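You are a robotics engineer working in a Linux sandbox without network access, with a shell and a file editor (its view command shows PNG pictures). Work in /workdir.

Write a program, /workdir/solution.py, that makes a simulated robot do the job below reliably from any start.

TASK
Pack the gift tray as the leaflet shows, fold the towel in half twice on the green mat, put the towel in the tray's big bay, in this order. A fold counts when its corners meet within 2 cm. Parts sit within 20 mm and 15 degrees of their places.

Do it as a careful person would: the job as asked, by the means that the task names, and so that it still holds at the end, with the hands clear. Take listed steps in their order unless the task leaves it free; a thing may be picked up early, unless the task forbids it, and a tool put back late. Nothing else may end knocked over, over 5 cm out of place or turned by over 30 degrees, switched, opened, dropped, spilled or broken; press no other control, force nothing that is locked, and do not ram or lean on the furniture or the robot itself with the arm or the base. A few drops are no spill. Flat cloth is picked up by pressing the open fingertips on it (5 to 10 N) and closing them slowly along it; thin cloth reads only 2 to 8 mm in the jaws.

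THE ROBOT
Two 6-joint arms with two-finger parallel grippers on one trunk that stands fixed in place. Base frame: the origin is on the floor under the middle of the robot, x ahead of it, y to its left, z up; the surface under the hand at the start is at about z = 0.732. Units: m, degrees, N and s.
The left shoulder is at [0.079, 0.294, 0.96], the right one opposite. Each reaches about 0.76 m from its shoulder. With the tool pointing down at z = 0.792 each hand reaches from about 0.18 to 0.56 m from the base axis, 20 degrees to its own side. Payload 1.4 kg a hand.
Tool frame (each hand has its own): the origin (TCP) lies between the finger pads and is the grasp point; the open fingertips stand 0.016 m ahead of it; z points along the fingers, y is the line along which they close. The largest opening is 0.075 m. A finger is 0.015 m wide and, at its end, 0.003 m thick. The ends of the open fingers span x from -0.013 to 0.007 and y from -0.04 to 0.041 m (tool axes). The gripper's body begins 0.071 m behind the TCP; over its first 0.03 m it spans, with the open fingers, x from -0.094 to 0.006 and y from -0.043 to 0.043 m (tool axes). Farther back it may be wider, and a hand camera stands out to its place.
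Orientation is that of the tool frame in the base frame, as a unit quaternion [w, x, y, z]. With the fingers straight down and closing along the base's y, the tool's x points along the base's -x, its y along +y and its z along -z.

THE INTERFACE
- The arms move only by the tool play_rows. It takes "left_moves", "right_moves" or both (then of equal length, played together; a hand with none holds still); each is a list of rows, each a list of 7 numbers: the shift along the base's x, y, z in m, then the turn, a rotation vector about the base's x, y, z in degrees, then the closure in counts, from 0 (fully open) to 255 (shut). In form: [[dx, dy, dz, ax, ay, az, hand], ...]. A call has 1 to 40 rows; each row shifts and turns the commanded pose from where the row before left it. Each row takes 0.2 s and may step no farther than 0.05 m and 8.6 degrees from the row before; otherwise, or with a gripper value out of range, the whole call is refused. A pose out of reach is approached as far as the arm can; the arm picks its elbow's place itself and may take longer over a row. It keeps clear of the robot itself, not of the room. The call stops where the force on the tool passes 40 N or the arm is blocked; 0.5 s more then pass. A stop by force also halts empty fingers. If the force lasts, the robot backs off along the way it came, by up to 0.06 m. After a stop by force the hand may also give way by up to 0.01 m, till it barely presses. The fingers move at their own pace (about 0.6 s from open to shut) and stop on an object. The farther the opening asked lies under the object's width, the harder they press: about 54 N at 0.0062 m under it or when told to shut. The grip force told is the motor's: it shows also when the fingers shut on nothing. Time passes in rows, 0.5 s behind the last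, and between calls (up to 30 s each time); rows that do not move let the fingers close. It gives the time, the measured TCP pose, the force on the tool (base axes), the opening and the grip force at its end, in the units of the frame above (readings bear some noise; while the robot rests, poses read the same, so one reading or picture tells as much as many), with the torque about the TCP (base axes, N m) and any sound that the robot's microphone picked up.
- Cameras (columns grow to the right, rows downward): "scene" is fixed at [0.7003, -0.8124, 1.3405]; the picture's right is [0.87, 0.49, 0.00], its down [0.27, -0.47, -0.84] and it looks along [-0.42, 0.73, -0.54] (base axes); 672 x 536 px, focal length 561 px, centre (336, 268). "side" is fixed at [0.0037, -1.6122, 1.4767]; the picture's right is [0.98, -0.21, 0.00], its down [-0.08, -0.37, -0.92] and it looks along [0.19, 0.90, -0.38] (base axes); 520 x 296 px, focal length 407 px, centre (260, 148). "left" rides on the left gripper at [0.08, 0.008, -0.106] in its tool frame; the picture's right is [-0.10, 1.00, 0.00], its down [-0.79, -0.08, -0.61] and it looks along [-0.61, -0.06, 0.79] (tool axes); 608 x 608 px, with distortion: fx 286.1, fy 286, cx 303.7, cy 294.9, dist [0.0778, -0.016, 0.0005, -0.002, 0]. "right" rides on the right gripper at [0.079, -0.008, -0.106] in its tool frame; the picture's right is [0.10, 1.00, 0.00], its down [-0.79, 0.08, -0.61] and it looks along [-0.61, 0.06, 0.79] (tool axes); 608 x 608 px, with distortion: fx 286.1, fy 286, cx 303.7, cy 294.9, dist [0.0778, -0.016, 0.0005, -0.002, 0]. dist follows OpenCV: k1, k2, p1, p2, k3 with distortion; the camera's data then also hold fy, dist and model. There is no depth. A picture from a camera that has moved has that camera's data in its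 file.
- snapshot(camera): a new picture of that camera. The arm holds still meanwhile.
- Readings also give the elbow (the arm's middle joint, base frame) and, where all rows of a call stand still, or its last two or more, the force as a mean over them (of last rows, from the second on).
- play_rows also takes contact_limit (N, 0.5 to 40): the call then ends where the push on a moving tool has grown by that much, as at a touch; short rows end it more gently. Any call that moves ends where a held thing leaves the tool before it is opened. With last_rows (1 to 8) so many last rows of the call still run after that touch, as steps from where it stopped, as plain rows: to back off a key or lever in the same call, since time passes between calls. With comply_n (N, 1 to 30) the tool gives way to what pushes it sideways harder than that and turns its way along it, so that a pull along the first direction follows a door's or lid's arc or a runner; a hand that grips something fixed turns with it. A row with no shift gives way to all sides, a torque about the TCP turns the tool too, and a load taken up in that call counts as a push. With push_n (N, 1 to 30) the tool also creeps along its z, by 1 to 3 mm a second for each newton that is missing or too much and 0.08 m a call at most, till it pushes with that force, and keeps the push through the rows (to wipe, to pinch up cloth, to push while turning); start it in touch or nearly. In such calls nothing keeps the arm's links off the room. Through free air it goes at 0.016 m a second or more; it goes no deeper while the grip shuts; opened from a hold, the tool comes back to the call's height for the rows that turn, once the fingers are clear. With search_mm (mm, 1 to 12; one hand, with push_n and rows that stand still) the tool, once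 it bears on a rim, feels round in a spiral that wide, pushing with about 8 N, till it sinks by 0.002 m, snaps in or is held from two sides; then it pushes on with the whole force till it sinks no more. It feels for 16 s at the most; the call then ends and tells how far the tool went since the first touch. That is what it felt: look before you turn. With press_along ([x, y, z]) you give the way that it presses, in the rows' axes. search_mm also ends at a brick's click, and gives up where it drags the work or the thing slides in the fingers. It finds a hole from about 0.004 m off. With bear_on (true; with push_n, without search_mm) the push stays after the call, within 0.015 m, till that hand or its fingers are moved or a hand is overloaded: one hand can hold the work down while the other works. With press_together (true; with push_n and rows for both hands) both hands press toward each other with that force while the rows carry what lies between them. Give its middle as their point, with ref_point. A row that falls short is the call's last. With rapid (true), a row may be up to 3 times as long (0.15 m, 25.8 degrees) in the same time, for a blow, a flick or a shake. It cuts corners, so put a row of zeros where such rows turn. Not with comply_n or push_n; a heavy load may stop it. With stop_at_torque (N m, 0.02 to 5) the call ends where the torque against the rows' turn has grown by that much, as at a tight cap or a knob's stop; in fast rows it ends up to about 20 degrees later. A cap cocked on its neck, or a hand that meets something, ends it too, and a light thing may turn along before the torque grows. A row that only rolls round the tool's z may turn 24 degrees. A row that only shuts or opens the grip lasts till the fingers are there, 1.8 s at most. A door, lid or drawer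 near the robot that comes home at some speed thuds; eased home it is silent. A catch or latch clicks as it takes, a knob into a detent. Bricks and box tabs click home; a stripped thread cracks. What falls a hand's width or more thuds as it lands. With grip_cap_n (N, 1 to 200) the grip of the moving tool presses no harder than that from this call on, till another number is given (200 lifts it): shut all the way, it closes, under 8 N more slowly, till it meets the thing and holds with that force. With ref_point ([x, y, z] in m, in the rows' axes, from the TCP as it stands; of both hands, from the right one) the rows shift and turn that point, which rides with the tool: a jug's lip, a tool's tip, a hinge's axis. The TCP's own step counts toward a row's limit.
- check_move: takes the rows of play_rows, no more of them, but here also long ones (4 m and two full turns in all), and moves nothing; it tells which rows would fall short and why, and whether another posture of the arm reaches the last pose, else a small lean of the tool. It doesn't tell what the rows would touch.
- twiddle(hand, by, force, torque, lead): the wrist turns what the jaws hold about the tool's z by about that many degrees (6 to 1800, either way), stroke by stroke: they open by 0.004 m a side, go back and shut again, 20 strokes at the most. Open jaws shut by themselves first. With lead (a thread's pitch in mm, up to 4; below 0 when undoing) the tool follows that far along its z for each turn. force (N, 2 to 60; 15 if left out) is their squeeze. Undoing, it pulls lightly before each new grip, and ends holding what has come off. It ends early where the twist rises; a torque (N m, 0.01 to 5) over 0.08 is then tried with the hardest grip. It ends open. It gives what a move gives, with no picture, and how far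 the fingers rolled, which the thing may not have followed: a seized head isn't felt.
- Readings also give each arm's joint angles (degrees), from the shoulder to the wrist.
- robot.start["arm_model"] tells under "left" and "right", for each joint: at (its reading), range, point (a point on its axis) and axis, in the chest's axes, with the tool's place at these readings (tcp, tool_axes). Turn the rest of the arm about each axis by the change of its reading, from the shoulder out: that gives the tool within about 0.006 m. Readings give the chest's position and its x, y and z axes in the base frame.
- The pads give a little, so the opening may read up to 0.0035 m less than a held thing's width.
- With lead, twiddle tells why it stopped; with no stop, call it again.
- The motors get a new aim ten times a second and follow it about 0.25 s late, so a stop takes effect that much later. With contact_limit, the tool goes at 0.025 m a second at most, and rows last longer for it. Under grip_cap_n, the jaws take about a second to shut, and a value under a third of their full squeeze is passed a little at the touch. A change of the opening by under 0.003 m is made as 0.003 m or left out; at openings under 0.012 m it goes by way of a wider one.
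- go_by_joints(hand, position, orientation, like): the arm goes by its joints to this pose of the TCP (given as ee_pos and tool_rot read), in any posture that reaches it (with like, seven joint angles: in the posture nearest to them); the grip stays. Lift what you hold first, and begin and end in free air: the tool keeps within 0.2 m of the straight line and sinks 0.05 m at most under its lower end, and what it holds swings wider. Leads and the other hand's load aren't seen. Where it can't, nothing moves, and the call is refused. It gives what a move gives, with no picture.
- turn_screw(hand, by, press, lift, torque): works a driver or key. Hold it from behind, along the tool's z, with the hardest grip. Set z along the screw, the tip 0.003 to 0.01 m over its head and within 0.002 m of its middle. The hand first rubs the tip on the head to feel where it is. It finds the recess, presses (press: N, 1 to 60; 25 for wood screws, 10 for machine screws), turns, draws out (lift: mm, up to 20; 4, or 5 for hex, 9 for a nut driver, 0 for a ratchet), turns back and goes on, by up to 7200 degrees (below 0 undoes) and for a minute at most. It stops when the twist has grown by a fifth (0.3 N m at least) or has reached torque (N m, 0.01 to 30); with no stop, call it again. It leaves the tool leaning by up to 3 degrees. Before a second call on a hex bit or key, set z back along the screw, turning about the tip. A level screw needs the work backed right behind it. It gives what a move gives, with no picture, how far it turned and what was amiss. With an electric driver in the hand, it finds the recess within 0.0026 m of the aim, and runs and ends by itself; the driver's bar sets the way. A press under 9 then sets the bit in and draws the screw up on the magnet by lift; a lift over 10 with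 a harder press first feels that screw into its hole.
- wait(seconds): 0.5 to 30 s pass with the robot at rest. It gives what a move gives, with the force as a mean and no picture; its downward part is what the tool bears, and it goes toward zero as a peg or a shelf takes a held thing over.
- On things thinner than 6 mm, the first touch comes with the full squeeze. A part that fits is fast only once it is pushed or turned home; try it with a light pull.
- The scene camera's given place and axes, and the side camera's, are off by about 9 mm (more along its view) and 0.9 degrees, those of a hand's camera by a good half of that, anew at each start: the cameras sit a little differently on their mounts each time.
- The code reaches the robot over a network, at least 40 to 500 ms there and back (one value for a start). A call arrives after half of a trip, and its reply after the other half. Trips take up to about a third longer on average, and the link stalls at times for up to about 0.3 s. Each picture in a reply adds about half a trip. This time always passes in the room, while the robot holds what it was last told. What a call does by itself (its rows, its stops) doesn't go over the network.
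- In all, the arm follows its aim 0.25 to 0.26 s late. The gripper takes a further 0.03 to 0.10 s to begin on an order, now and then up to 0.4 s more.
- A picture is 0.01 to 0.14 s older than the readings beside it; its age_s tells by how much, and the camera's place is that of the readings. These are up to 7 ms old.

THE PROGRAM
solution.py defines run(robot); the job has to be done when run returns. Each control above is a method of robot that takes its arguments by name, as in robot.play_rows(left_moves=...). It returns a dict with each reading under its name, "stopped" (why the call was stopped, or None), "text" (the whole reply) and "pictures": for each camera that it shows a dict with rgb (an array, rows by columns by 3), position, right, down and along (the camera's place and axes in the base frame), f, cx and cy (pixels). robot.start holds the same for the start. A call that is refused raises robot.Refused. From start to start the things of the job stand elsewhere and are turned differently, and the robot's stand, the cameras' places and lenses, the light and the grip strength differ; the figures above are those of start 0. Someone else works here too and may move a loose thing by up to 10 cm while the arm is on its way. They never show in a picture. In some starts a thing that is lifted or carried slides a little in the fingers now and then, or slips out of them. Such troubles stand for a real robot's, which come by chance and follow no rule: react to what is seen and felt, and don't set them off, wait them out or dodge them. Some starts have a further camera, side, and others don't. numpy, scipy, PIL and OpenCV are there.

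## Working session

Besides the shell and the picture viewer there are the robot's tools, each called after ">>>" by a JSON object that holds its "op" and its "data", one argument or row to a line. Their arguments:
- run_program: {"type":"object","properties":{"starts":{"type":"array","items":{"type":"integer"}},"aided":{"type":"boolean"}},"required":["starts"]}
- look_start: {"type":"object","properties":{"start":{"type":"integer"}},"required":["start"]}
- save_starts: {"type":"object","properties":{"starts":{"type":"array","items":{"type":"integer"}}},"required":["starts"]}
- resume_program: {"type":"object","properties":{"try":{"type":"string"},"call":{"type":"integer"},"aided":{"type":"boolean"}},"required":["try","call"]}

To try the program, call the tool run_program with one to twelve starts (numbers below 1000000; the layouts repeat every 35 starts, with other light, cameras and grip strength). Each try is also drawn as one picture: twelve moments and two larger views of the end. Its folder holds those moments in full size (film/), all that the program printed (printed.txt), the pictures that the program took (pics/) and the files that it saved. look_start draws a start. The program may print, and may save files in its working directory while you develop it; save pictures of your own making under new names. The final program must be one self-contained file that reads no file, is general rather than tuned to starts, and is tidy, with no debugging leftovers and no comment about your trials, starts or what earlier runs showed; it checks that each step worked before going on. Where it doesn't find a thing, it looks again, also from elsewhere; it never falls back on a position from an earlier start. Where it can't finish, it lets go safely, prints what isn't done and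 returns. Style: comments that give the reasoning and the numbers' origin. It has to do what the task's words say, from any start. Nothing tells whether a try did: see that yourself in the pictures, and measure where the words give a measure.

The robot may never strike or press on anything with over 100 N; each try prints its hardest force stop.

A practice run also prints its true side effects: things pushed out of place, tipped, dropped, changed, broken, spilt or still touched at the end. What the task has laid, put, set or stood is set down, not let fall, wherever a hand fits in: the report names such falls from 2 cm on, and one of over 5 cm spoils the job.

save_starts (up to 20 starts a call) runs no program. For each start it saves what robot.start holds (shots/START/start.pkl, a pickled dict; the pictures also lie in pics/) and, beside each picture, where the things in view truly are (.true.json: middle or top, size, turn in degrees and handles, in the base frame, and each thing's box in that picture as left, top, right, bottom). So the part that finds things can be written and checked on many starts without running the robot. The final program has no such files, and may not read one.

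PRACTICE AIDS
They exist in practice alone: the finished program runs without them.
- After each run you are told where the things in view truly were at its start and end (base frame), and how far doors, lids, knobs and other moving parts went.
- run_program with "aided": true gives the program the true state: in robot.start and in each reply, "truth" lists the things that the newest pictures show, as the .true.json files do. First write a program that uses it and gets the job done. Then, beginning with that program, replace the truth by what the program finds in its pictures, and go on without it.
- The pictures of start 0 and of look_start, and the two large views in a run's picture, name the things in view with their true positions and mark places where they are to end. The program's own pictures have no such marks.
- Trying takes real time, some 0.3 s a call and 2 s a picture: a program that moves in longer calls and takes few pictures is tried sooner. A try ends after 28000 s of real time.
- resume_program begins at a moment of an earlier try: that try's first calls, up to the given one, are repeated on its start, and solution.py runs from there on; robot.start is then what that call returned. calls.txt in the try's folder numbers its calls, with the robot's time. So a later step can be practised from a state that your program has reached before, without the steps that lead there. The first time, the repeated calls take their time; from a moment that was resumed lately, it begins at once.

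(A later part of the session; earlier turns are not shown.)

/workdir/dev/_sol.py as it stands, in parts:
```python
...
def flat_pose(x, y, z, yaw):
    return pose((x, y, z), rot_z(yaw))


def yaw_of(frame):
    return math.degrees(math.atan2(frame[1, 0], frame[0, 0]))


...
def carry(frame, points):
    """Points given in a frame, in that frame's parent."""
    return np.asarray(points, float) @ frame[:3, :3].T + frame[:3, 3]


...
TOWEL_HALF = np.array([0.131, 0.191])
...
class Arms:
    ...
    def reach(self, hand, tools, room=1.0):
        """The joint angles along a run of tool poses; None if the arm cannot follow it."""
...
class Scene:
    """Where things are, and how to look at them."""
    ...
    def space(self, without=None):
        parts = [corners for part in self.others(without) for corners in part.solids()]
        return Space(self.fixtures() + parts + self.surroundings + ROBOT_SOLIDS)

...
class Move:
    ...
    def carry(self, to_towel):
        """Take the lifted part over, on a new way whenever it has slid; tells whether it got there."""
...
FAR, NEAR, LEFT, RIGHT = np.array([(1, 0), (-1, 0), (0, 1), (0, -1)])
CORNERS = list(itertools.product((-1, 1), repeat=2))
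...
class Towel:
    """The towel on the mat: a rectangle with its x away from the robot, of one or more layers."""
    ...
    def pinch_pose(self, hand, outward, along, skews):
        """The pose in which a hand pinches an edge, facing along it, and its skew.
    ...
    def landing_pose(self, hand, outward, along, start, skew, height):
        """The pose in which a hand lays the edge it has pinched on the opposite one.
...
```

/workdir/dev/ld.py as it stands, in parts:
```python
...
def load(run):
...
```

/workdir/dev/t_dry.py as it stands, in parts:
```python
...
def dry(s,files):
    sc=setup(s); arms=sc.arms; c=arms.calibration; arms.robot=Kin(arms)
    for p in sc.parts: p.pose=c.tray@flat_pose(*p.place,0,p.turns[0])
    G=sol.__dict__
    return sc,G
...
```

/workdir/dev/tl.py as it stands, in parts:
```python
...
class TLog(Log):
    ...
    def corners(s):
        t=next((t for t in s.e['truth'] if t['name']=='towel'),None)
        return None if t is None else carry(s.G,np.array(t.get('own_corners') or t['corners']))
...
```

```bash
cd /workdir && cat src/e_arms.py src/d_space.py; cat dev/t_dry2.py; cat dev/sub.py
```

```text
# ---------------------------------------------------------------------------------------------
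# Moving the arms
# ---------------------------------------------------------------------------------------------

ROW_SHIFT, ROW_TURN = 0.040, 7.0     # per row at full pace, safely under 0.05 m and 8.6 degrees
STRETCHED_ELBOW = 50.0
TRAVEL_MARGIN = 0.010                # the hand trails its path by about this much at full pace


def joint_line(*corners):
    """Joint angles along straight lines between the corners, at most 2 degrees apart."""
    return np.vstack([np.linspace(a, b, 2 + int(np.abs(b - a).max() / 2))
                      for a, b in zip(corners, corners[1:])])


def pose_line(*corners):
    """Poses along straight lines between the corners, at most 8 mm and 3 degrees apart."""
    poses = [corners[0]]
    for a, b in zip(corners, corners[1:]):
        distance, angle = gap(a, b)
        count = 1 + int(max(distance / 0.008, angle / 3))
        poses += [blend(a, b, k / count) for k in range(1, count + 1)]
    return poses


class Arms:
    """Both arms, commanded in true coordinates.

    Every move is reckoned from where the readings put the arm, so errors of tracking never add up.
    """

    def __init__(self, robot):
        self.robot = robot
        self.calibration = Calibration()
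        self.joints, self.opening, self.squeeze, self.force = {}, {}, {}, {}
        self.slack = {hand: np.zeros(6) for hand in HANDS}
        self.asked_opening = {hand: OPEN for hand in HANDS}
        self.gains = {hand: np.ones(3) for hand in HANDS}      # each camera's white balance
        self.read(robot.start)

    def read(self, reply):
        for hand in HANDS:
            joints = np.delete(reply[hand + "_joint angles"], 2)
            moved = joints - self.joints.get(hand, joints)
            self.slack[hand] = np.where(abs(moved) > 0.25, -BACKLASH * np.sign(moved), self.slack[hand])
            self.joints[hand] = joints
            self.opening[hand] = reply[hand + "_gripper_width"]
            self.squeeze[hand] = reply[hand + "_grasp_force"]
            self.force[hand] = np.array(reply[hand + "_contact_force"])

    def tool(self, hand):
        return self.calibration.true_tool(hand, self.joints[hand], self.slack[hand])

    def reach(self, hand, tools, room=1.0):
        """The joint angles along a run of tool poses; None if the arm cannot follow it."""
        path = []
        for tool in tools:
            joints = self.calibration.joints_for(hand, tool)
            if joint_room(joints) < room or (path and np.abs(joints - path[-1]).max() > 60):
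                return None
            path.append(joints)

    def above(self, hand, tool, height):
        """The pose that much higher, drawn in a little if the arm is at full stretch; else None."""
        inward = unit((ARM_BASE[hand] - tool[:3, 3]) * (1, 1, 0))
        poses = (shifted(tool, height * UP + pull * inward) for pull in np.arange(0, 0.005 + abs(height) / 3, 0.003))
        return next((lifted for lifted in poses if self.reach(hand, [lifted]) is not None), None)

    def headroom(self, hand, joints, space, margin, opening, load=()):
        """How far the arm, and a load given in tool axes, stay above things within the margin."""
        tool = self.calibration.true_tool(hand, joints)
        links = carry(tool @ inverse(arm_chain(hand, joints)[0]), link_points(hand, joints))
        own = np.vstack([hand_points(round(opening, 3)), np.reshape(load, (-1, 3))])
        points = np.vstack([carry(tool, own), links])
        low, high = OTHER_ARM[hand]
        return -1.0 if ((points > low) & (points < high)).all(1).any() else space.headroom(points, margin)

    def is_free(self, hand, path, space, opening, load=()):
        """Whether a path keeps its distance, which may shrink within 6 degrees of its ends."""
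        from_ends = np.minimum(np.abs(path - path[0]).max(1), np.abs(path - path[-1]).max(1))
        for k in np.argsort(np.arange(len(path)) % 5, kind="stable"):     # coarse first
            margin = TRAVEL_MARGIN if from_ends[k] > 6 else 0.0
            if from_ends[k] > 1 and self.headroom(hand, path[k], space, margin, opening, load) < margin:
                return False
        return True

    def send(self, poses, openings, **options):
        """Play rows through the given poses (as the robot reads them); tells why it stopped."""
        rows = {}
        for hand, run in poses.items():
            closures = np.interp(openings[hand], (0, OPEN), (255, 0))
            rows[hand] = [[*map(float, b[:3, 3] - a[:3, 3]),
                           *map(float, rotation_vector(b[:3, :3] @ a[:3, :3].T)), round(closure)]
                          for a, b, closure in zip(run, run[1:], map(float, closures))]
            self.asked_opening[hand] = openings[hand][-1]
        for first in range(0, max(map(len, rows.values())), 40):
            reply = self.robot.play_rows(
                **{hand + "_moves": rows[hand][first:first + 40] for hand in rows}, **options)
            self.read(reply)
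            if reply["stopped"]:
                return reply["stopped"]
        return None

    def follow(self, paths, pace=1.0, opening=None, **options):
        """Follow joint paths of equal length, starting and ending gently."""
        paths = {hand: np.vstack([self.joints[hand], path]) for hand, path in paths.items()}
        steps = []
        for hand, path in paths.items():
            poses = [arm_chain(hand, joints)[0] for joints in path]
            gaps = np.array([gap(a, b) for a, b in zip(poses, poses[1:])])
            steps.append((gaps / (ROW_SHIFT, ROW_TURN)).max(1) / pace + 1e-9)
        progress = np.r_[0, np.max(steps, axis=0).cumsum()]
        # A row at the end lets the arm come to rest; stretched out, it swings for a second more.
        stretched = min(path[-1, 2] for path in paths.values()) < STRETCHED_ELBOW
        rows = np.r_[0, 0.5, np.ones(int(progress[-1])), 0.5, np.zeros(6 if stretched else 1)].cumsum()
        rows *= progress[-1] / rows[-1]
        poses, openings = {}, {}
        for hand, path in paths.items():
            joints = np.array([np.interp(rows, progress, column) for column in path.T]).T
            poses[hand] = [arm_chain(hand, row)[0] for row in joints]
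            openings[hand] = [self.asked_opening[hand] if opening is None else opening] * (len(rows) - 1)
        return self.send(poses, openings, **options)

    def move(self, runs, pace=0.5, **options):
        """Take each tool in a straight line through its poses; tells why it stopped."""
        count = max(len(pose_line(self.tool(hand), run[0])) for hand, run in runs.items())
        paths = {}
        for hand, run in runs.items():
            lead_in = [blend(self.tool(hand), run[0], k / count) for k in range(1, count)]
            paths[hand] = self.reach(hand, lead_in + list(run), room=-3.0)
            if paths[hand] is None:
                raise Trouble(f"the {hand} arm cannot reach where it should go")
        return self.follow(paths, pace, **options)

    def arrive(self, hand, goal, strokes=3):
        """Go slowly to a pose near things; tells whether nothing kept the tool from getting there.

        Friction leaves a stroke up to 5 mm off, with the arm stretched up to 15 mm, so more strokes
        follow. A stroke that ends much farther off has met something.
        """
        stretched = int(self.joints[hand][2] < STRETCHED_ELBOW)
        limit = 0.020 if stretched else 0.012
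        for _ in range(strokes + stretched):
            distance, angle = gap(self.tool(hand), goal)
            if distance < 0.15 * limit and angle < 1.5:
                break
            if self.move({hand: [goal]}, pace=0.2) or gap(self.tool(hand), goal)[0] > limit:
                return False
        return self.tool(hand)[2, 3] - goal[2, 3] < limit / 2

    def rise(self, hand, height, pace=0.3):
        """Lift or lower the hand, as far as it can be; tells why it stopped."""
        tools = [self.above(hand, self.tool(hand), step) for step in np.linspace(0, height, 7)[1:]]
        tools = [tool for tool in tools if tool is not None]
        return self.move({hand: tools}, pace) if tools else None

    def grip(self, hands, opening, rows=1, **options):
        """Change the opening over a number of rows while the hands stand still."""
        return self.send({hand: [np.eye(4)] * (rows + 1) for hand in hands},
                         {hand: np.linspace(self.asked_opening[hand], opening, rows + 1)[1:]
                          for hand in hands}, **options)

    def route(self, hand, goal, space, opening):
        """A free joint path to the goal: straight if possible, else with the arm drawn up and aside."""
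        start = self.joints[hand]

        def aside(joints, up, out=0, swing=0):
            joints = joints + up * np.array([0, -1, 0.3, 0.4, 0, 0]) + (swing, out, -out, 0, 0, 0)
            return np.clip(joints, JOINT_RANGE[:, 0] + 2, JOINT_RANGE[:, 1] - 2)

        steps = sorted(itertools.product((8, 16, 0, 28), (0, 12, 24, -12), (0, 8, 20, -10)), key=np.linalg.norm)
        detours = [[aside((start + goal) / 2, up)] for up in (0, 8, 16)]
        detours += [[aside(start, *step), aside(goal, *step)] for step in steps]
        detours += [[aside(start, *step), PARKED[hand], aside(goal, *step)] for step in steps]
        paths = (joint_line(start, *detour, goal) for detour in detours)
        return next((path for path in paths if self.is_free(hand, path, space, opening)), None)

    def travel(self, hand, goal, space, opening=OPEN):
        """Take the empty hand through free air to these joint angles."""
        if np.abs(goal - self.joints[hand]).max() < 1 and abs(opening - self.opening[hand]) < 0.004:
            return
        for _ in range(2):
            path = self.route(hand, goal, space, max(opening, self.opening[hand]))
            if path is None:
                raise Trouble(f"the {hand} arm finds no free way")
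            stopped = self.follow({hand: path}, opening=opening)
            if not stopped and gap(self.tool(hand), self.calibration.true_tool(hand, goal))[0] < 0.02:
                return
        raise Trouble(f"the {hand} arm was stopped on its way")

    def picture(self, hand):
        view = View(self.robot.snapshot(camera=hand)["pictures"][hand], hand, self.joints[hand],
                    self.slack[hand], self.opening[hand])
        return self.prepare(view)

    def prepare(self, view):
        view.classify(self.gains[view.hand])
        view.mask_hand(self.calibration.mount(view.hand))
        self.calibration.locate(view)
        return view


def posture(hand, x, y, z, heading, tilt, bank):
    return solve_arm(hand, pose((x, y, z), tool_axes(heading, tilt, bank)))


# Out of the other arm's way and high above everything, in front of the own shoulder.
PARKED = {"left": posture("left", 0.29, 0.31, 0.97, 0, 5, 0),
          "right": posture("right", 0.28, -0.42, 0.97, -25, 5, 0)}


def parking_box(hand):
    """The corners of a box around the parked hand and its wrist, with 2 cm to spare."""
    points = np.vstack([carry(arm_chain(hand, PARKED[hand])[0], hand_points(OPEN)), link_points(hand, PARKED[hand])])
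    return points.min(0) - 0.02, points.max(0) + 0.02


OTHER_ARM = {"left": parking_box("right"), "right": parking_box("left")}

# Where the arms look from before anything is known (x, y, z, heading, tilt, bank): high and near
# the robot. Together these views cover the table and turn every joint both ways.
SURVEY = {"left": [(0.42, 0.30, 1.02, 25, 25, 0), (0.44, 0.20, 1.00, -10, 25, 0),
                   (0.48, 0.29, 0.93, -35, 15, -10), (0.45, 0.06, 0.86, -65, 25, -20),
                   (0.23, 0.03, 0.87, -10, 15, -10), (0.34, 0.20, 1.00, -45, 40, 5),
                   (0.23, 0.23, 0.87, 5, -25, -20), (0.30, 0.26, 0.97, 30, 0, 0)],
          "right": [(0.42, -0.15, 1.00, 10, 25, 0), (0.46, 0.00, 0.98, 95, 35, 0),
                    (0.32, -0.21, 0.92, 95, 10, -30), (0.34, -0.33, 0.87, 70, 30, 15),
                    (0.42, -0.54, 0.90, 35, 15, 0), (0.40, -0.42, 1.00, -15, 20, 0),
                    (0.30, -0.24, 0.88, -65, -5, 30)]}


# ---------------------------------------------------------------------------------------------
# Free space
# ---------------------------------------------------------------------------------------------

# The gripper's body and its camera (tool axes), each with 3 mm to spare.
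GRIPPER_POINTS = np.vstack([box_surface((-0.097, -0.046, -0.104), (0.009, 0.046, -0.055), 0.018),
                            box_surface((0.065, -0.026, -0.131), (0.105, 0.026, -0.093), 0.014)])
# The wrist's motors and the links are 34 mm in radius at most; balls of 44 mm stand in for them.
LINK_BALL = 0.044 * unit(box_surface((-1, -1, -1), (1, 1, 1), 1.5))


@functools.lru_cache(maxsize=None)
def hand_points(opening):
    """Points on the fingers and the gripper, in the tool frame."""
    levels = np.arange(FINGERTIP_Z, -0.072, -0.003)
    points = [GRIPPER_POINTS]
    for side in (-1, 1):
        corners = finger_points(opening, side).reshape(len(FINGER_Z), -1)
        corners = np.array([np.interp(-levels, -FINGER_Z, column) for column in corners.T])
        corners = corners.T.reshape(-1, 4, 3)
        points += [corners.reshape(-1, 3), corners[::2, :2].mean(1), corners[::2, 2:].mean(1)]
    return np.vstack(points)


def link_points(hand, joints):
    """Points around the forearm and the wrist."""
    tool, points, axes = arm_chain(hand, joints)
    elbow, pitch, wrist = points[2:5]
    outward = -MIRROR[hand] * axes[4]       # the fifth joint's housing juts out this way
    centres = [elbow + (pitch - elbow) * share for share in (0, 0.25, 0.5, 0.75)]
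    centres += [pitch + 0.012 * axes[3], pitch - 0.012 * axes[3], wrist,
                wrist + 0.04 * tool[:3, 2], wrist + 0.075 * outward]
    return (np.array(centres)[:, None] + LINK_BALL).reshape(-1, 3)


FINE_GRID = Grid((0.1, -0.8), (0.9, 0.75), 0.001)
# The platform on which the arms stand, and their feet, as far as the robot keeps clear of them.
ROBOT_SOLIDS = [box_corners((0.0, -0.43, 0.79), (0.165, 0.43, 0.85)),
                box_corners((0.0, 0.24, 0.85), (0.135, 0.36, 1.0)),
                box_corners((0.0, -0.36, 0.85), (0.135, -0.24, 1.0))]
# The tray's floor, its four walls and its two dividers (mm, from the middle of its floor).
TRAY_SOLIDS = [box_corners(low, high) * 1e-3 for low, high in (
    ((-135, -185, -5), (135, 185, 0)),
    ((-135, -185, 0), (-130, 185, 31)), ((130, -185, 0), (135, 185, 31)),
    ((-135, -185, 0), (135, -180, 31)), ((-135, 180, 0), (135, 185, 31)),
    ((-135, -4.5, 0), (135, 0, 31)), ((70, -185, 0), (74, 0, 31)))]
# Another job's things, up to 62 mm high, lie from 5 cm to the right of the tray on.
NEIGHBOURS = box_corners((-0.2, -0.6, 0), (0.2, -0.235, 0.065))
TOWEL_HALF = np.array([0.131, 0.191])
TOWEL_Z = 0.7365


class Space:
    """The room as a map of heights, with convex solids standing in it."""

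    def __init__(self, solids):
        self.heights = np.full(FINE_GRID.shape, TABLE_Z, np.float32)
        for corners in solids:
            low, high = FINE_GRID.index(corners.min(0)), FINE_GRID.index(corners.max(0))
            window = np.s_[low[0]:high[0] + 1, low[1]:high[1] + 1]
            cells = FINE_GRID.points[window]
            covered = np.zeros(cells.shape[:2], np.uint8)
            fill_hull(covered, (corners[:, :2] - cells[0, 0])[:, ::-1] / FINE_GRID.cell, 1)
            faces = spatial.ConvexHull(corners).equations
            faces = faces[faces[:, 2] > 0.1]
            tops = (-(cells @ faces[:, :2].T + faces[:, 3]) / faces[:, 2]).min(-1)
            self.heights[window] = np.maximum(self.heights[window], covered * tops)
        self.widened = {}

    def headroom(self, points, margin):
        """How far the lowest of the points stays above whatever is within `margin` of it."""
        if margin not in self.widened:
            self.widened[margin] = cv2.dilate(self.heights, disc(round(margin / FINE_GRID.cell)))
        return (points[..., 2] - self.widened[margin][FINE_GRID.index(points)]).min()
from t_dry import *
Scene.look=lambda s,h:None; Towel.find_edge=lambda *a:None; Towel.update_corner=lambda *a:None; Towel.left_behind=lambda *a:False; Towel.check_stowed=lambda s:None
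def measure(T):
    T.space=T.scene.space()
    if T.layers==1: T.frame=T.arms.calibration.mat@flat_pose(-.003,-.003,0,3.5)
    T.corners={w:carry(T.frame,np.r_[w*T.half,0]) for w in CORNERS}
Towel.measure=measure
for s in map(int,sys.argv[1:]):
    sc,_=dry(s,[]); T=Towel(sc); t=time.time()
    try: T.fold_first(); T.fold_second(); T.stow(); withdraw(sc); print(s,'ok',sc.arms.robot.calls,'%.0fs'%(time.time()-t))
    except Trouble as e: print(s,e)
def sub(f,*pairs):
    f='/workdir/'+f; s=open(f).read()
    for a,b in zip(pairs[::2],pairs[1::2]):
        assert s.count(a)==1,(f,a,s.count(a)); s=s.replace(a,b)
    open(f,'w').write(s)
```

```bash
cd /workdir && cat src/h_scene.py; cat dev/rc.py
```

```text
# ---------------------------------------------------------------------------------------------
# Keeping track of the parts
# ---------------------------------------------------------------------------------------------

Match = collections.namedtuple("Match", "score pose quality seen")
# How far (m, degrees) a part may plausibly be from where it is expected, along and about x, y, z.
STANDING = (0.02, 0.02, 0, 0, 0, 20)
LEANING = (0.02, 0.02, 0.01, 15, 15, 20)
IN_JAWS = (0.008, 0.001, 0.008, 1.5, 8, 1.5)      # in tool axes: it slides and turns between the pads
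GOOD_MATCH = 0.2         # mean evidence under a silhouette: about 0.3 to 1 on the part, under 0 beside it
SAFE_Z = 0.835           # with the TCP this high, the fingertips clear the tallest part
SIGHT_LINE = rot_y(-15)[:, 2]       # in tool axes: from the camera, well clear of the fingertips


class Scene:
    """Where things are, and how to look at them."""

    def __init__(self, arms):
        self.arms = arms
        self.parts = make_parts()
        self.surroundings, self.stripes = [], []

    def fixtures(self):
        calibration = self.arms.calibration
        solids = [carry(calibration.tray, corners) for corners in TRAY_SOLIDS]
        solids.append(carry(calibration.mat, box_corners((*-MAT_HALF, -0.002), (*MAT_HALF, 0))))
        solids.append(carry(calibration.mat, box_corners((*-TOWEL_HALF, 0), (*TOWEL_HALF, TOWEL_Z - MAT_Z))))
        return solids

    def others(self, part):
        return [other for other in self.parts if other is not part and other.pose is not None]

    def space(self, without=None):
        parts = [corners for part in self.others(without) for corners in part.solids()]
        return Space(self.fixtures() + parts + self.surroundings + ROBOT_SOLIDS)

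    def backdrop(self, without=None):
        """What the cameras see around a part, from back to front."""
        calibration = self.arms.calibration
        solids = [Solid(carry(calibration.mat, TABLE_CLOUD), "table")]
        solids += [Solid(carry(calibration.mat, MAT_CLOUD), "mat", "cloth")]
        solids += [Solid(points, "mat", "cloth", "stripe") for points in self.stripes]
        solids += [Solid(carry(calibration.tray, cloud), "wood") for cloud in TRAY_CLOUDS]
        solids += [Solid(corners) for corners in self.surroundings[::2]]     # leaflet, neighbours: any colour
        for part in self.others(without):
            solids += [Solid(corners, colour) for corners, (colour, _) in zip(part.solids(), part.pieces)]
        return solids

    def in_tray(self, frame):
        return (np.abs(carry(inverse(self.arms.calibration.tray), frame[:3, 3])[:2]) < TRAY_HALF).all()

    def is_packed(self, part):
        """Within 13 mm and 10 degrees of its place: the task's 20 and 15, less the eyes' error."""
        place = self.arms.calibration.tray @ flat_pose(*part.place, 0, part.turns[0])
        return (part.pose is not None and part.is_near(place, 0.013, 10)
                and abs(part.pose[2, 3] - TRAY_FLOOR_Z) < 0.006)

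    def rested(self, part, frame):
        """This pose, lowered or raised till the part stands on what is under its middle."""
        on_mat = np.abs(carry(inverse(self.arms.calibration.mat) @ frame, part.middle)[:2])
        ground = (TRAY_FLOOR_Z if self.in_tray(frame) else TOWEL_Z if (on_mat < TOWEL_HALF).all()
                  else MAT_Z if (on_mat < MAT_HALF).all() else TABLE_Z)
        return shifted(frame, (ground - carry(frame, part.corners)[:, 2].min()) * UP)

    # ---- Taking pictures

    def go(self, hand, joints, opening=OPEN):
        """Take one hand to these joint angles, the other having got out of its way."""
        space = self.space()
        for other in HANDS:
            if other != hand:
                self.arms.travel(other, PARKED[other], space)
        self.arms.travel(hand, joints, space, opening)

    def look(self, hand):
        """A picture. It refines the calibration and, unless too close, shows whether the tray has been moved."""
        calibration, view = self.arms.calibration, self.arms.picture(hand)
        if view.camera[2, 3] > TRAY_TOP_Z + 0.12 and tray_misfit(view, calibration.place(Calibration.TRAY)) > 0.15:
            self.follow_tray(view)
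        calibration.refine([view], (3, 2, 1, 1))
        return view

    def follow_tray(self, view):
        """Find the tray anew, if this view leaves no doubt where it is; what is in it goes along."""
        calibration = self.arms.calibration
        before, packed = calibration.tray, [part for part in self.others(None) if self.in_tray(part.pose)]
        trial = copy.deepcopy(calibration)
        trial.reset(Calibration.TRAY, rough_tray([view]), np.diag([20, 20, 4]) ** 2)
        trial.refine([view], COARSE_TO_FINE)
        settled = np.diag(trial.covariance)[Calibration.TRAY].max() < 10 ** 2      # one edge alone leaves it at 20 mm
        if settled and tray_misfit(view, trial.place(Calibration.TRAY)) < 0.05 and gap(before, trial.tray)[0] < 0.12:
            calibration.state, calibration.covariance = trial.state, trial.covariance
            for part in packed:
                part.pose = calibration.tray @ inverse(before) @ part.pose

    def look_at(self, target, distance=0.24, unlike=None, steep=False):
        """A picture of a point from well above it; if asked, from straight above or unlike a given view."""
        arms, space, options = self.arms, self.space(), []
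        for hand, heading, tilt, extra in itertools.product(HANDS, range(0, 360, 20), (-15, 0, 15, 30), (0, 0.08)):
            axes = tool_axes(heading, tilt)
            ray = axes @ SIGHT_LINE
            tool = pose(target - (distance + extra) * ray - axes @ nominal_mount(hand)[:3, 3], axes)
            joints = arms.calibration.rough_joints(hand, tool)
            if joint_room(joints) > 4 and tool[2, 3] > SAFE_Z:
                cost = 20 / joint_room(joints) + (joints[5] / 70) ** 2 + ((tilt - 5) / 25) ** 2
                cost += np.abs(joints - arms.joints[hand]).max() / 100 + 40 * extra
                cost += 10 * steep * np.linalg.norm(ray[:2])
                if unlike is not None:
                    cost -= 8 * min(np.linalg.norm(ray - unit(target - unlike.camera[:3, 3])), 0.8)
                options.append((cost, hand, joints, target - np.linspace(0.1, distance)[:, None] * ray))
        for _, hand, joints, sight in sorted(options, key=lambda option: option[0]):
            if (space.headroom(sight, 0.0) > 0 and arms.headroom(hand, joints, space, 0.015, OPEN) > 0.015
                    and arms.route(hand, joints, space, OPEN) is not None):
                self.go(hand, joints)
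                return self.look(hand)
        return None

    # ---- Finding parts in them

    def match(self, part, frame, views, solids, spreads=STANDING, axes=np.eye(3)):
        """The pose near this one that fits the views best, and how well it does."""
        for _ in range(3):
            screens = [facing_screen(view, part, frame, solids) for view in views]
            before, (frame, score) = frame, polish(part, frame, screens, axes, spreads)
            if part.round:      # a turn about its own axis cannot be seen
                frame = frame @ flat_pose(0, 0, 0, -yaw_of(inverse(before) @ frame))
            if gap(before, frame)[0] < 0.008:
                break
        areas = np.array([screen.areas(part, frame) for screen in screens]) + 1e-9
        return Match(score, frame, score / areas[:, 0].sum(), (areas[:, 0] / areas[:, 1]).max())

    def in_jaws(self, part, held, squeeze, view):
        """The pose in the tool frame of a part that was held like this, squeezed to this share."""
        squeezed, solids = view.tool @ np.diag([1, squeeze, 1, 1]) @ held, self.backdrop(part)
        match, sunk = (self.match(part, shifted(squeezed, -depth * UP), [view], solids, IN_JAWS, view.tool[:3, :3])
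                       for depth in (0.0, 0.016))
        # Having slid far down is the less likely, so it has to fit better by a fifth.
        screen, depth = facing_screen(view, part, squeezed, solids), carry(squeezed - sunk.pose, part.middle)[2]
        if depth > 0.012 and screen.score(part, sunk.pose) > 1.2 * abs(screen.score(part, match.pose)):
            match = sunk
        elif match.quality < 0.45:      # too little of it shows to tell
            return held
        return inverse(view.tool) @ match.pose @ np.linalg.inv(squeezed) @ view.tool @ held

    def match_anyhow(self, part, views, spot, solids, attitudes):
        """The best match near a spot, with the part turned in any way about the vertical."""
        matches = []
        for attitude, first in itertools.product(attitudes, (0, 180)):      # heel and toe look much alike
            turns = [rot_z(first + yaw) @ attitude for yaw in range(0, 180, 10)]
            frames = [self.rested(part, pose(spot - turn @ part.middle, turn)) for turn in turns]
            best = sweep(part, views, frames, solids)
            matches.append(self.match(part, self.rested(part, best), views, solids))
        # Fallen over is the less likely, so it has to fit better by a twentieth.
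        return max(matches, key=lambda match: match.score * (1.05 if match.pose[2, 2] > 0.9 else 1))

    def find(self, part, views, around, reach, attitudes=(np.eye(3),)):
        """The best match within reach of a point; None if there is no good one."""
        solids, matches = self.backdrop(part), []
        middle = np.r_[around[:2], TABLE_Z + part.middle[2]]
        for spot in likely_spots(part, views, middle, reach, solids)[:3]:
            near = [view for view in sorted(views, key=lambda view: -view.shows(spot))[:4] if view.shows(spot)]
            if near:
                matches.append(self.match_anyhow(part, near, spot, solids, attitudes))
        matches = [match for match in matches if match.quality > GOOD_MATCH and match.seen > 0.4]
        return max(matches, key=lambda match: match.quality, default=None)

    def examine(self, part, spot, view):
        """Add a view of a spot from another side; tells whether the part is there, however it lies."""
        views = [view, self.look_at(spot, unlike=view) or view]
        flat = self.find(part, views, spot, 0.04, [np.eye(3)] + part.topples)
        if flat:
            part.pose = self.flat_or_leaning(part, flat, views)
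        return bool(flat)

    def flat_or_leaning(self, part, flat, views):
        """Two views tell whether a part that matches lying flat does so, or leans on something."""
        leaning = self.match(part, flat.pose, views, self.backdrop(part), LEANING)
        raised = carry(leaning.pose, part.middle)[2] - carry(flat.pose, part.middle)[2]
        return leaning.pose if raised > 0.004 and leaning.score > 1.03 * flat.score else flat.pose

    def inspect(self, part, view):
        """Add a view from another side to see how a part has come to rest."""
        views = [view, self.look_at(carry(part.pose, part.middle), unlike=view) or view]
        part.pose = self.flat_or_leaning(part, self.match(part, part.pose, views, self.backdrop(part)), views)

    def search(self, part):
        """Look for a part in more and more places, beginning where it was last."""
        calibration = self.arms.calibration
        for hand in HANDS:      # nothing low may move while it is not known where the part is
            if self.arms.tool(hand)[2, 3] < SAFE_Z - 0.01:
                self.arms.rise(hand, SAFE_Z - self.arms.tool(hand)[2, 3])
        spots = [carry(calibration.mat, (x, y, 0.015))
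                 for y in (0.41, 0.27, 0.08, -0.12, -0.33, -0.52) for x in (-0.08, 0.08, 0.24 if y > 0.2 else 0)]
        if part.hint is not None:
            spots.sort(key=lambda spot: np.linalg.norm(spot - part.hint))
            spots.insert(0, np.r_[part.hint[:2], spots[0][2]])
        for spot in spots:
            view = self.look_at(spot, 0.28)
            match = view and self.find(part, [view], spot, 0.16, [np.eye(3)] + part.topples)
            spot = match and carry(match.pose, part.middle)
            if match and self.examine(part, spot, view if view.shows(spot) > 3.5 else self.look_at(spot) or view):
                if part.hint is not None and np.linalg.norm(carry(part.pose, part.middle) - part.hint) < 0.01:
                    part.false_alarms += 1
                return
        raise Trouble(f"the {part.name} was not found")

    def recheck(self, part, view):
        """Update a part from a close view. Tells whether it and its neighbours are still there."""
        match = self.match(part, part.pose, [view], self.backdrop(part))
        if match.quality < GOOD_MATCH or gap(part.pose, match.pose)[0] > 0.015:
            part.lose()
            return False
        part.pose = match.pose
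        for other in self.others(part):
            middle = carry(other.pose, other.middle)
            if other.false_alarms < 2 and view.shows(middle) > 3 and gap(other.pose, part.pose)[0] < 0.2:
                match = self.match(other, other.pose, [view], self.backdrop(other))
                if match.seen > 0.6 and (match.quality < GOOD_MATCH or gap(other.pose, match.pose)[0] > 0.015):
                    other.lose()
                    return False
        return True

    def tell_slides_apart(self, views):
        """Read LEFT and RIGHT on the heels, from nearer if need be, and name the slides by that."""
        slides, lead = self.parts[:2], 0.0
        for attempt in range(3):
            for slide, sign in zip(slides, (1, -1)):
                heel = carry(slide.pose, WORD_MIDDLE)
                if attempt:
                    views = [self.look_at(heel, 0.2, views[-1] if attempt > 1 else None) or views[-1]]
                # A word that is there correlates by 0.45 to 0.9, anything else by 0.33 at most.
                scores = [read_heel(view, slide.pose) for view in views if view.shows(heel)]
                lead += sum(sign * (left - right) for left, right in scores if max(left, right) > 0.45)
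            if abs(lead) > 0.4:
                break
        if abs(lead) < 0.2:
            raise Trouble("the left slide cannot be told from the right one")
        if lead < 0:
            slides[0].pose, slides[1].pose = slides[1].pose, slides[0].pose

    def explore(self):
        """Calibrate, and find everything. The parts are expected to the left of the mat."""
        views = survey(self.arms)
        calibration = self.arms.calibration
        self.surroundings = find_surroundings(views, calibration)
        self.stripes = find_stripes(views, calibration)
        for part in sorted(self.parts, key=lambda part: -part.radius):      # large ones hide small ones
            match = self.find(part, views, carry(calibration.mat, (0.08, 0.28, 0)), 0.28)
            if match and match.quality > 0.55:
                part.pose = match.pose
            else:
                part.hint = match and carry(match.pose, part.middle)
                self.search(part)
        self.tell_slides_apart(views)
from ld import *
import glob,sys
def recs(runs):
    for f in sorted(sum((glob.glob(f'/workdir/runs/{r}*/rec.pkl') for r in runs),[])):
        d=pickle.load(open(f,'rb')); yield f.split('/')[-2].replace('start',''),d['V'],d['rec']
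def tilt(t): return np.degrees(np.arcsin(-t[2,0]))
def cycle(R,L):
    """the records of the last pinch with L layers"""
    ks=[k for k,r in enumerate(R) if r['layers']==L and r['kind']=='pinched' and r['ok']]
    if not ks: return None
    k=ks[-1]; o={'pinched':R[k],'tries':sum(r['layers']==L and r['kind']=='pinched' for r in R)}
    for r in R[:k]:
        if r['kind'] in('measured','pressed','shut') and r['layers']==L: o[r['kind']]=r
    for r in R[k+1:]:
        if r['kind'] in('landed','opened','left') and r['layers']==L: o.setdefault(r['kind'],r)
        if r['kind'] in('measured','stowed'): o['after']=r; break
    return o if 'after' in o else None
def fmt(r): return ' '.join(v if isinstance(v,str) else '%s %.1f'%(k,v) if k=='w' else '%s %.0f'%(k,v) for k,v in r.items())
def stats(rows,key):
    K=[k for k,v in rows[0].items() if not isinstance(v,str)]; A=np.array([[r[k] for k in K] for r in rows],float)
    with np.errstate(all='ignore'): print('  N',len(A),*['%s %.1f±%.1f(%.1f)'%(k,A[:,i].mean(),A[:,i].std(),np.corrcoef(A[:,i],A[:,K.index(key)])[0,1]) for i,k in enumerate(K) if A[:,i].std()>0])
def tip(r,h): return fingertips(r['tool'][h])*1e3
def f1(runs):
    rows=[]
    for n,V,R in recs(runs):
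        c=cycle(R,1)
        if not c: continue
        ini,pin,lan,fin=(c[k]['truth']*1e3 for k in('measured','pinched','landed','after'))
        for b,t,h in zip((0,3),(1,2),('right','left')):
            P,S,A,B=(tip(c[k],h) for k in('pressed','shut','landed','left')); e=np.interp(P[1],ini[[1,2],1],ini[[1,2],0]); o=c['pressed']['w'][h]*1e3
            rows.append(dict(run=n,h=h[0],o=o,tries=c['tries'],stop=bool(c['shut']['stopped']),tilt=tilt(c['pressed']['tool'][h]),bite=e-P[0]+o/2,pz=P[2],Fz=c['pressed']['F'][h][2],cx=S[0]-P[0],w=c['landed']['w'][h]*1e3,G=c['landed']['G'][h],
               inj=(262-1e3*(c['pinched']['ok'][h][1][0]-c['landed']['seen'][(-1,1 if h=='left' else -1)][0])) if isinstance(c['pinched']['ok'][h],tuple) else 0,seen=c['landed']['seen'][(-1,1 if h=='left' else -1)][0]*1e3-pin[b,0],slide=pin[b,0]-ini[b,0],slide2=lan[b,0]-pin[b,0],slide3=fin[b,0]-lan[b,0],land=A[0]-lan[b,0],z=A[2],flap=A[0]-fin[t,0],res=fin[t,0]-fin[b,0],resy=fin[t,1]-fin[b,1],cz=fin[t,2]))
    return rows
def f2(runs):
    rows=[]; h='left'
    for n,V,R in recs(runs):
        c=cycle(R,2)
        if not c: continue
        ini,pin,lan,fin=(c[k]['truth']*1e3 for k in('measured','pinched','landed','after')); P,S,A=(tip(c[k],h) for k in('pressed','shut','landed')); o=c['pressed']['w'][h]*1e3; tl=c['landed']['tool'][h]
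        rows.append(dict(run=n,V=str(V),tries=c['tries'],tilt=tilt(c['pressed']['tool'][h]),ltilt=tilt(tl),lbank=np.degrees(np.arcsin(tl[2,1]*np.sign(tl[1,1]))),bite=ini[3,1]-P[1]+o/2,cy=S[1]-P[1],w=c['landed']['w'][h]*1e3,
           slide=pin[0,1]-ini[0,1],slide2=lan[0,1]-pin[0,1],slide3=fin[0,1]-lan[0,1],land=A[1]-lan[0,1],z=A[2],flap3=A[1]-fin[3,1],flap2=A[1]-fin[2,1],f1y=ini[2,1]-ini[3,1],y1=fin[1,1]-fin[0,1],y2=fin[2,1]-fin[0,1],y3=fin[3,1]-fin[0,1],
           dx2=(fin[2,0]-A[0])-(ini[2,0]-P[0]),dx3=(fin[3,0]-A[0])-(ini[3,0]-P[0]),x1=fin[1,0]-fin[0,0],x2=fin[2,0]-fin[0,0],x3=fin[3,0]-fin[0,0],z3=fin[3,2],S=spread(fin)))
    return rows
def spread(L): return max(np.linalg.norm((a-b)[:2]) for a in L for b in L)
def f3(runs):
    rows=[]; h='right'
    for n,V,R in recs(runs):
        c=cycle(R,4)
        if not c: continue
        ini,fin=(c[k]['truth']*1e3 for k in('measured','after')); P,S,A=(tip(c[k],h) for k in('pressed','shut','landed')); o=c['pressed']['w'][h]*1e3
        a=(ini-ini[0])[:,:2]@[[0,1],[-1,0]]; d=(fin-fin[0])[:,:2]; e=d-a
        rows.append(dict(run=n,o=o,tries=c['tries'],stop=bool(c['shut']['stopped']),bite=P[1]-ini[0,1]+o/2,cy=S[1]-P[1],w=c['landed']['w'][h]*1e3,flap=fin[0,0]-A[0],du1=e[1,0],du2=e[2,0],du3=e[3,0],dv1=e[1,1],dv2=e[2,1],dv3=e[3,1],u1=d[1,0],u2=d[2,0],u3=d[3,0],v1=d[1,1],v2=d[2,1],v3=d[3,1],z3=fin[3,2],S0=spread(ini),S=spread(fin)))
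    return rows
if __name__=='__main__':
    runs=sys.argv[2:]
    if '1' in sys.argv[1]:
        rows=f1(runs)
        for h in 'rl':
            for r in sorted((r for r in rows if r['h']==h),key=lambda r:(round(r['o']/2),r['flap'])): print(fmt(r))
            stats([r for r in rows if r['h']==h],'flap')
    for k,f,key in(('2',f2,'flap3'),('3',f3,'du1')):
        if k in sys.argv[1]:
            rows=f(runs); [print(fmt(r)) for r in rows]; stats(rows,key)
```

```bash
cd /workdir/dev && cat t_dry.py && cat > t_pull.py <<'E'
from t_dry import *
Scene.look=lambda s,h:None; Towel.find_edge=lambda *a:None
for s in map(int,sys.argv[1:]):
    sc,_=dry(s,[]); T=Towel(sc); T.space=sc.space(); T.layers=2; T.half=TOWEL_HALF*(.5,1)
    mat=T.arms.calibration.mat; res=[]
    for pull in np.arange(.01,.211,.025):
        T.frame=mat@flat_pose(-.0655-.13*pull,pull,0,0)
        T.corners={w:carry(T.frame,np.r_[w*T.half,0]) for w in CORNERS}
        try:
            st,sk=T.pinch_pose('left',LEFT,NEAR,[0]); e=T.landing_pose('left',LEFT,NEAR,st,0,.08)
            J=T.arms.reach('left',[e])[0]
            res.append('%d:b%d t%d h%d J%d'%(T.corners[(-1,-1)][1]*1e3,np.degrees(np.arcsin(-e[2,1]*np.sign(e[1,1]))),np.degrees(np.arcsin(-e[2,0])),np.degrees(np.arctan2(e[0,1],e[1,1])),J[2]))
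        except Trouble as t: res.append('%d:%s'%(T.corners[(-1,-1)][1]*1e3,str(t)[-12:]))
    print(s,(mat[:2,3]*1e3).round(),round(yaw_of(mat)),*res,sep=' | ')
E
python3 t_pull.py 0 34 11 3 1 2 12 18 7 26 5 21 19 23
```

```text
# kinematic dry run of an experiment file: no physics, no pictures
from t_plan import *
import sol
class Kin:
    Refused=KeyError
    def __init__(s,arms): s.arms=arms; s.j=dict(arms.joints); s.w={h:.075 for h in HANDS}; s.T={}; s.log=[{}]; s.rows=0; s.calls=0
    def play_rows(s,**k):
        s.calls+=1
        for h in HANDS:
            for r in k.get(h+'_moves',[]):
                assert np.linalg.norm(r[:3])<=.05 and np.linalg.norm(r[3:6])<=8.6,r
                t=arm_chain(h,s.j[h])[0]; t=pose(t[:3,3]+r[:3],rotation(r[3:6])@t[:3,:3]); s.j[h]=solve_arm(h,t); s.w[h]=max(.075*(1-r[6]/255),.01); s.rows+=1
        r=dict(stopped=None)
        for h in HANDS: r.update({h+'_joint angles':np.insert(s.j[h],2,0),h+'_gripper_width':s.w[h],h+'_grasp_force':50,h+'_contact_force':[0,0,0]})
        return r
def dry(s,files):
    sc=setup(s); arms=sc.arms; c=arms.calibration; arms.robot=Kin(arms)
    for p in sc.parts: p.pose=c.tray@flat_pose(*p.place,0,p.turns[0])
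    G=sol.__dict__
    return sc,G
if __name__=='__main__':
    G=sol.__dict__
    for f in ('aid.py','spy.py','e12.py',sys.argv[1]): exec(open(f).read(),G)
    G['out']=lambda *a:print(*a) if not str(a[0]).startswith(('pinch_pose','RESULT')) else 0
    Arms.picture=lambda s,h:None; Scene.look=lambda s,h:None; Towel.measure=lambda s:None; Towel.find_edge=lambda *a:None
    for s in map(int,sys.argv[2:]):
        sc,_=dry(s,[]); c=sc.arms.calibration; T=Towel(sc); T.layers=4; T.half=T.half/2
        for final,lean in ((False,30),(True,15)):
            T.frame=c.mat@flat_pose(-.06,-.10,0,2); T.corners={w:carry(T.frame,np.r_[w*T.half,0]) for w in CORNERS}
            G['cycle'](T,dict(bank=36,inset=.03,opening=.074,follow=.5),final,lean); T.views=[]
        print()
0 | [345. -65.] | 0 | -246:b24 t-8 h-8 J68 | -221:b19 t-4 h-1 J69 | -196:b14 t0 h0 J74 | -170:b4 t4 h0 J69 | -146:b0 t4 h0 J71 | -121:b-10 t0 h0 J60 | -95:b-14 t0 h0 J63 | -70:b-14 t0 h0 J74 | -45:b-14 t0 h0 J84
34 | [345. -15.] | 0 | -196:b14 t0 h0 J72 | -170:b4 t4 h0 J68 | -146:b-5 t0 h0 J56 | -121:b-10 t0 h0 J58 | -96:b-14 t0 h0 J61 | -71:b-14 t0 h0 J73 | -45:b-14 t0 h0 J82 | -20:b-14 t0 h0 J91 | 4:b-14 t0 h0 J99
11 | [345.  35.] | 0 | -146:b-5 t0 h0 J54 | -121:b-10 t0 h0 J57 | -96:b-14 t0 h0 J59 | -71:b-14 t0 h0 J71 | -45:b-14 t0 h0 J81 | -20:b-14 t0 h0 J90 | 4:b-14 t0 h0 J98 | 29:b-14 t0 h0 J105 | 54:b-14 t0 h0 J111
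3 | [345. 135.] | 0 | -45:b-14 t0 h0 J78 | -20:b-14 t0 h0 J87 | 4:b-14 t0 h0 J95 | 29:b-14 t0 h0 J102 | 53:b-14 t0 h0 J109 | 79:b-14 t0 h0 J115 | 104:b-14 t0 h0 J121 | 129:b-14 t0 h0 J127 | 154:towel's edge
1 | [395. -65.] | 0 | -246:b24 t8 h3 J64 | -221:b19 t8 h2 J67 | -196:b9 t8 h1 J59 | -170:b4 t8 h0 J62 | -146:b-4 t8 h0 J53 | -121:b-9 t8 h-1 J55 | -95:b-14 t4 h-1 J53 | -70:b-14 t4 h-1 J66 | -45:b-14 t0 h0 J73
2 | [395. -15.] | 0 | -196:b9 t8 h1 J58 | -170:b4 t8 h0 J60 | -146:b-4 t8 h0 J50 | -121:b-9 t8 h-1 J53 | -96:b-14 t8 h-2 J56 | -71:b-14 t8 h-2 J68 | -45:b-14 t4 h-1 J75 | -20:b-14 t4 h-1 J84 | 4:b-14 t0 h0 J89
12 | [395. 135.] | 0 | -45:b-14 t8 h-2 J74 | -20:b-14 t8 h-2 J83 | 4:b-14 t8 h-2 J91 | 29:b-14 t8 h-2 J99 | 53:b-14 t8 h-2 J106 | 79:b-14 t8 h-2 J112 | 104:b-14 t4 h-1 J114 | 129:b-14 t4 h-1 J120 | 154:b-14 t0 h0 J121
18 | [445. -65.] | 0 | -246:b24 t8 h3 J47 | -221:b19 t8 h2 J51 | -196:b9 t8 h1 J41 | -170:b4 t8 h0 J44 | -146:b-4 t12 h-1 J40 | -121:b-9 t12 h-2 J44 | -95:b-14 t12 h-3 J47 | -70:b-14 t8 h-2 J56 | -45:b-14 t8 h-2 J68
7 | [445. -15.] | 0 | -196:b9 t12 h2 J46 | -170:b4 t8 h0 J41 | -146:b0 t8 h0 J45 | -121:b-9 t12 h-2 J41 | -96:b-14 t12 h-3 J44 | -71:b-14 t8 h-2 J54 | -45:b-14 t8 h-2 J66 | -20:b-14 t8 h-2 J76 | 4:b-14 t8 h-2 J85
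26 | [445.  35.] | 0 | -146:b0 t8 h0 J42 | -121:b-4 t8 h0 J45 | -96:b-14 t12 h-3 J41 | -71:b-14 t8 h-2 J51 | -45:b-14 t8 h-2 J64 | -20:b-14 t8 h-2 J74 | 4:b-14 t8 h-2 J83 | 29:b-14 t8 h-2 J91 | 54:b-14 t8 h-2 J98
5 | [445.  85.] | 0 | -96:b-9 t8 h-1 J45 | -71:b-14 t8 h-2 J49 | -45:b-14 t8 h-2 J62 | -20:b-14 t8 h-2 J72 | 4:b-14 t8 h-2 J81 | 29:b-14 t8 h-2 J89 | 54:b-14 t8 h-2 J96 | 79:b-14 t8 h-2 J103 | 104:b-14 t8 h-2 J108
21 | [495. -15.] | 0 | -196:b19 t8 h2 J39 | -170:b14 t8 h2 J44 | -146:b4 t12 h1 J43 | -121:b-4 t16 h-1 J42 | -96:b-4 t8 h0 J40 | -71:b-9 t8 h-1 J44 | -45:b-14 t8 h-2 J47 | -20:b-14 t8 h-2 J61 | 4:b-14 t8 h-2 J71
19 | [495.  35.] | 0 | -146:b9 t8 h1 J44 | -121:b0 t12 h0 J43 | -96:b-9 t16 h-2 J42 | -71:b-9 t8 h-1 J40 | -45:b-14 t8 h-2 J44 | -20:b-14 t8 h-2 J58 | 4:b-14 t8 h-2 J69 | 29:b-14 t8 h-2 J77 | 54:b-14 t8 h-2 J85
23 | [495.  85.] | 0 | -96:b-4 t12 h-1 J43 | -71:b-14 t16 h-4 J42 | -45:b-14 t8 h-2 J40 | -20:b-14 t8 h-2 J55 | 4:b-14 t8 h-2 J66 | 29:b-14 t8 h-2 J75 | 54:b-14 t8 h-2 J83 | 79:b-14 t8 h-2 J90 | 104:b-14 t8 h-2 J96
```

```bash
cd /workdir && ls shots | wc -l && python3 - <<'E'
import json,glob
for s in range(35):
    T={}
    for f in glob.glob(f'shots/{s}/**/*.true.json',recursive=True):
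        d=json.load(open(f)); d=d['things'] if isinstance(d,dict) else d
        for t in d: T[t['name']]=t
    m=T['green mat']['top']
    print(s,[round(v*1e3) for v in m[:2]],[(n[:14],[round((a-b)*1e3) for a,b in zip((t.get('centre') or t.get('top'))[:2],m[:2])]) for n,t in T.items() if 'leaf' in n or 'card' in n or 'sheet' in n])
print(T.keys())
E
```

```text
60
0 [345, -65] [('leaflet', [315, -88])]
1 [395, -65] [('leaflet', [323, -226])]
2 [395, -15] []
3 [345, 135] [('leaflet', [324, -97])]
4 [395, -65] []
5 [445, 85] []
6 [395, -15] [('leaflet', [301, -216])]
7 [445, -15] []
8 [345, -65] [('leaflet', [307, -114])]
9 [395, -15] []
10 [395, -65] []
11 [345, 35] [('leaflet', [289, -178])]
12 [395, 135] []
13 [445, -15] []
14 [445, -15] []
15 [445, -15] []
16 [395, -15] [('leaflet', [293, -196])]
17 [395, -15] []
18 [445, -65] []
19 [495, 35] []
20 [445, -65] []
21 [495, -15] []
22 [395, -15] []
23 [495, 85] []
24 [395, 135] []
25 [445, -65] []
26 [445, 35] []
27 [395, 135] []
28 [445, 35] []
29 [445, 35] []
30 [445, 35] []
31 [445, -15] []
32 [395, -15] [('leaflet', [272, -322])]
33 [345, 135] []
34 [345, -15] []
dict_keys(['blue left-foot slide', 'blue right-foot slide', 'soap bar', 'nail brush', 'bubble bath', 'towel', 'green mat', "tray's big bay"])
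```

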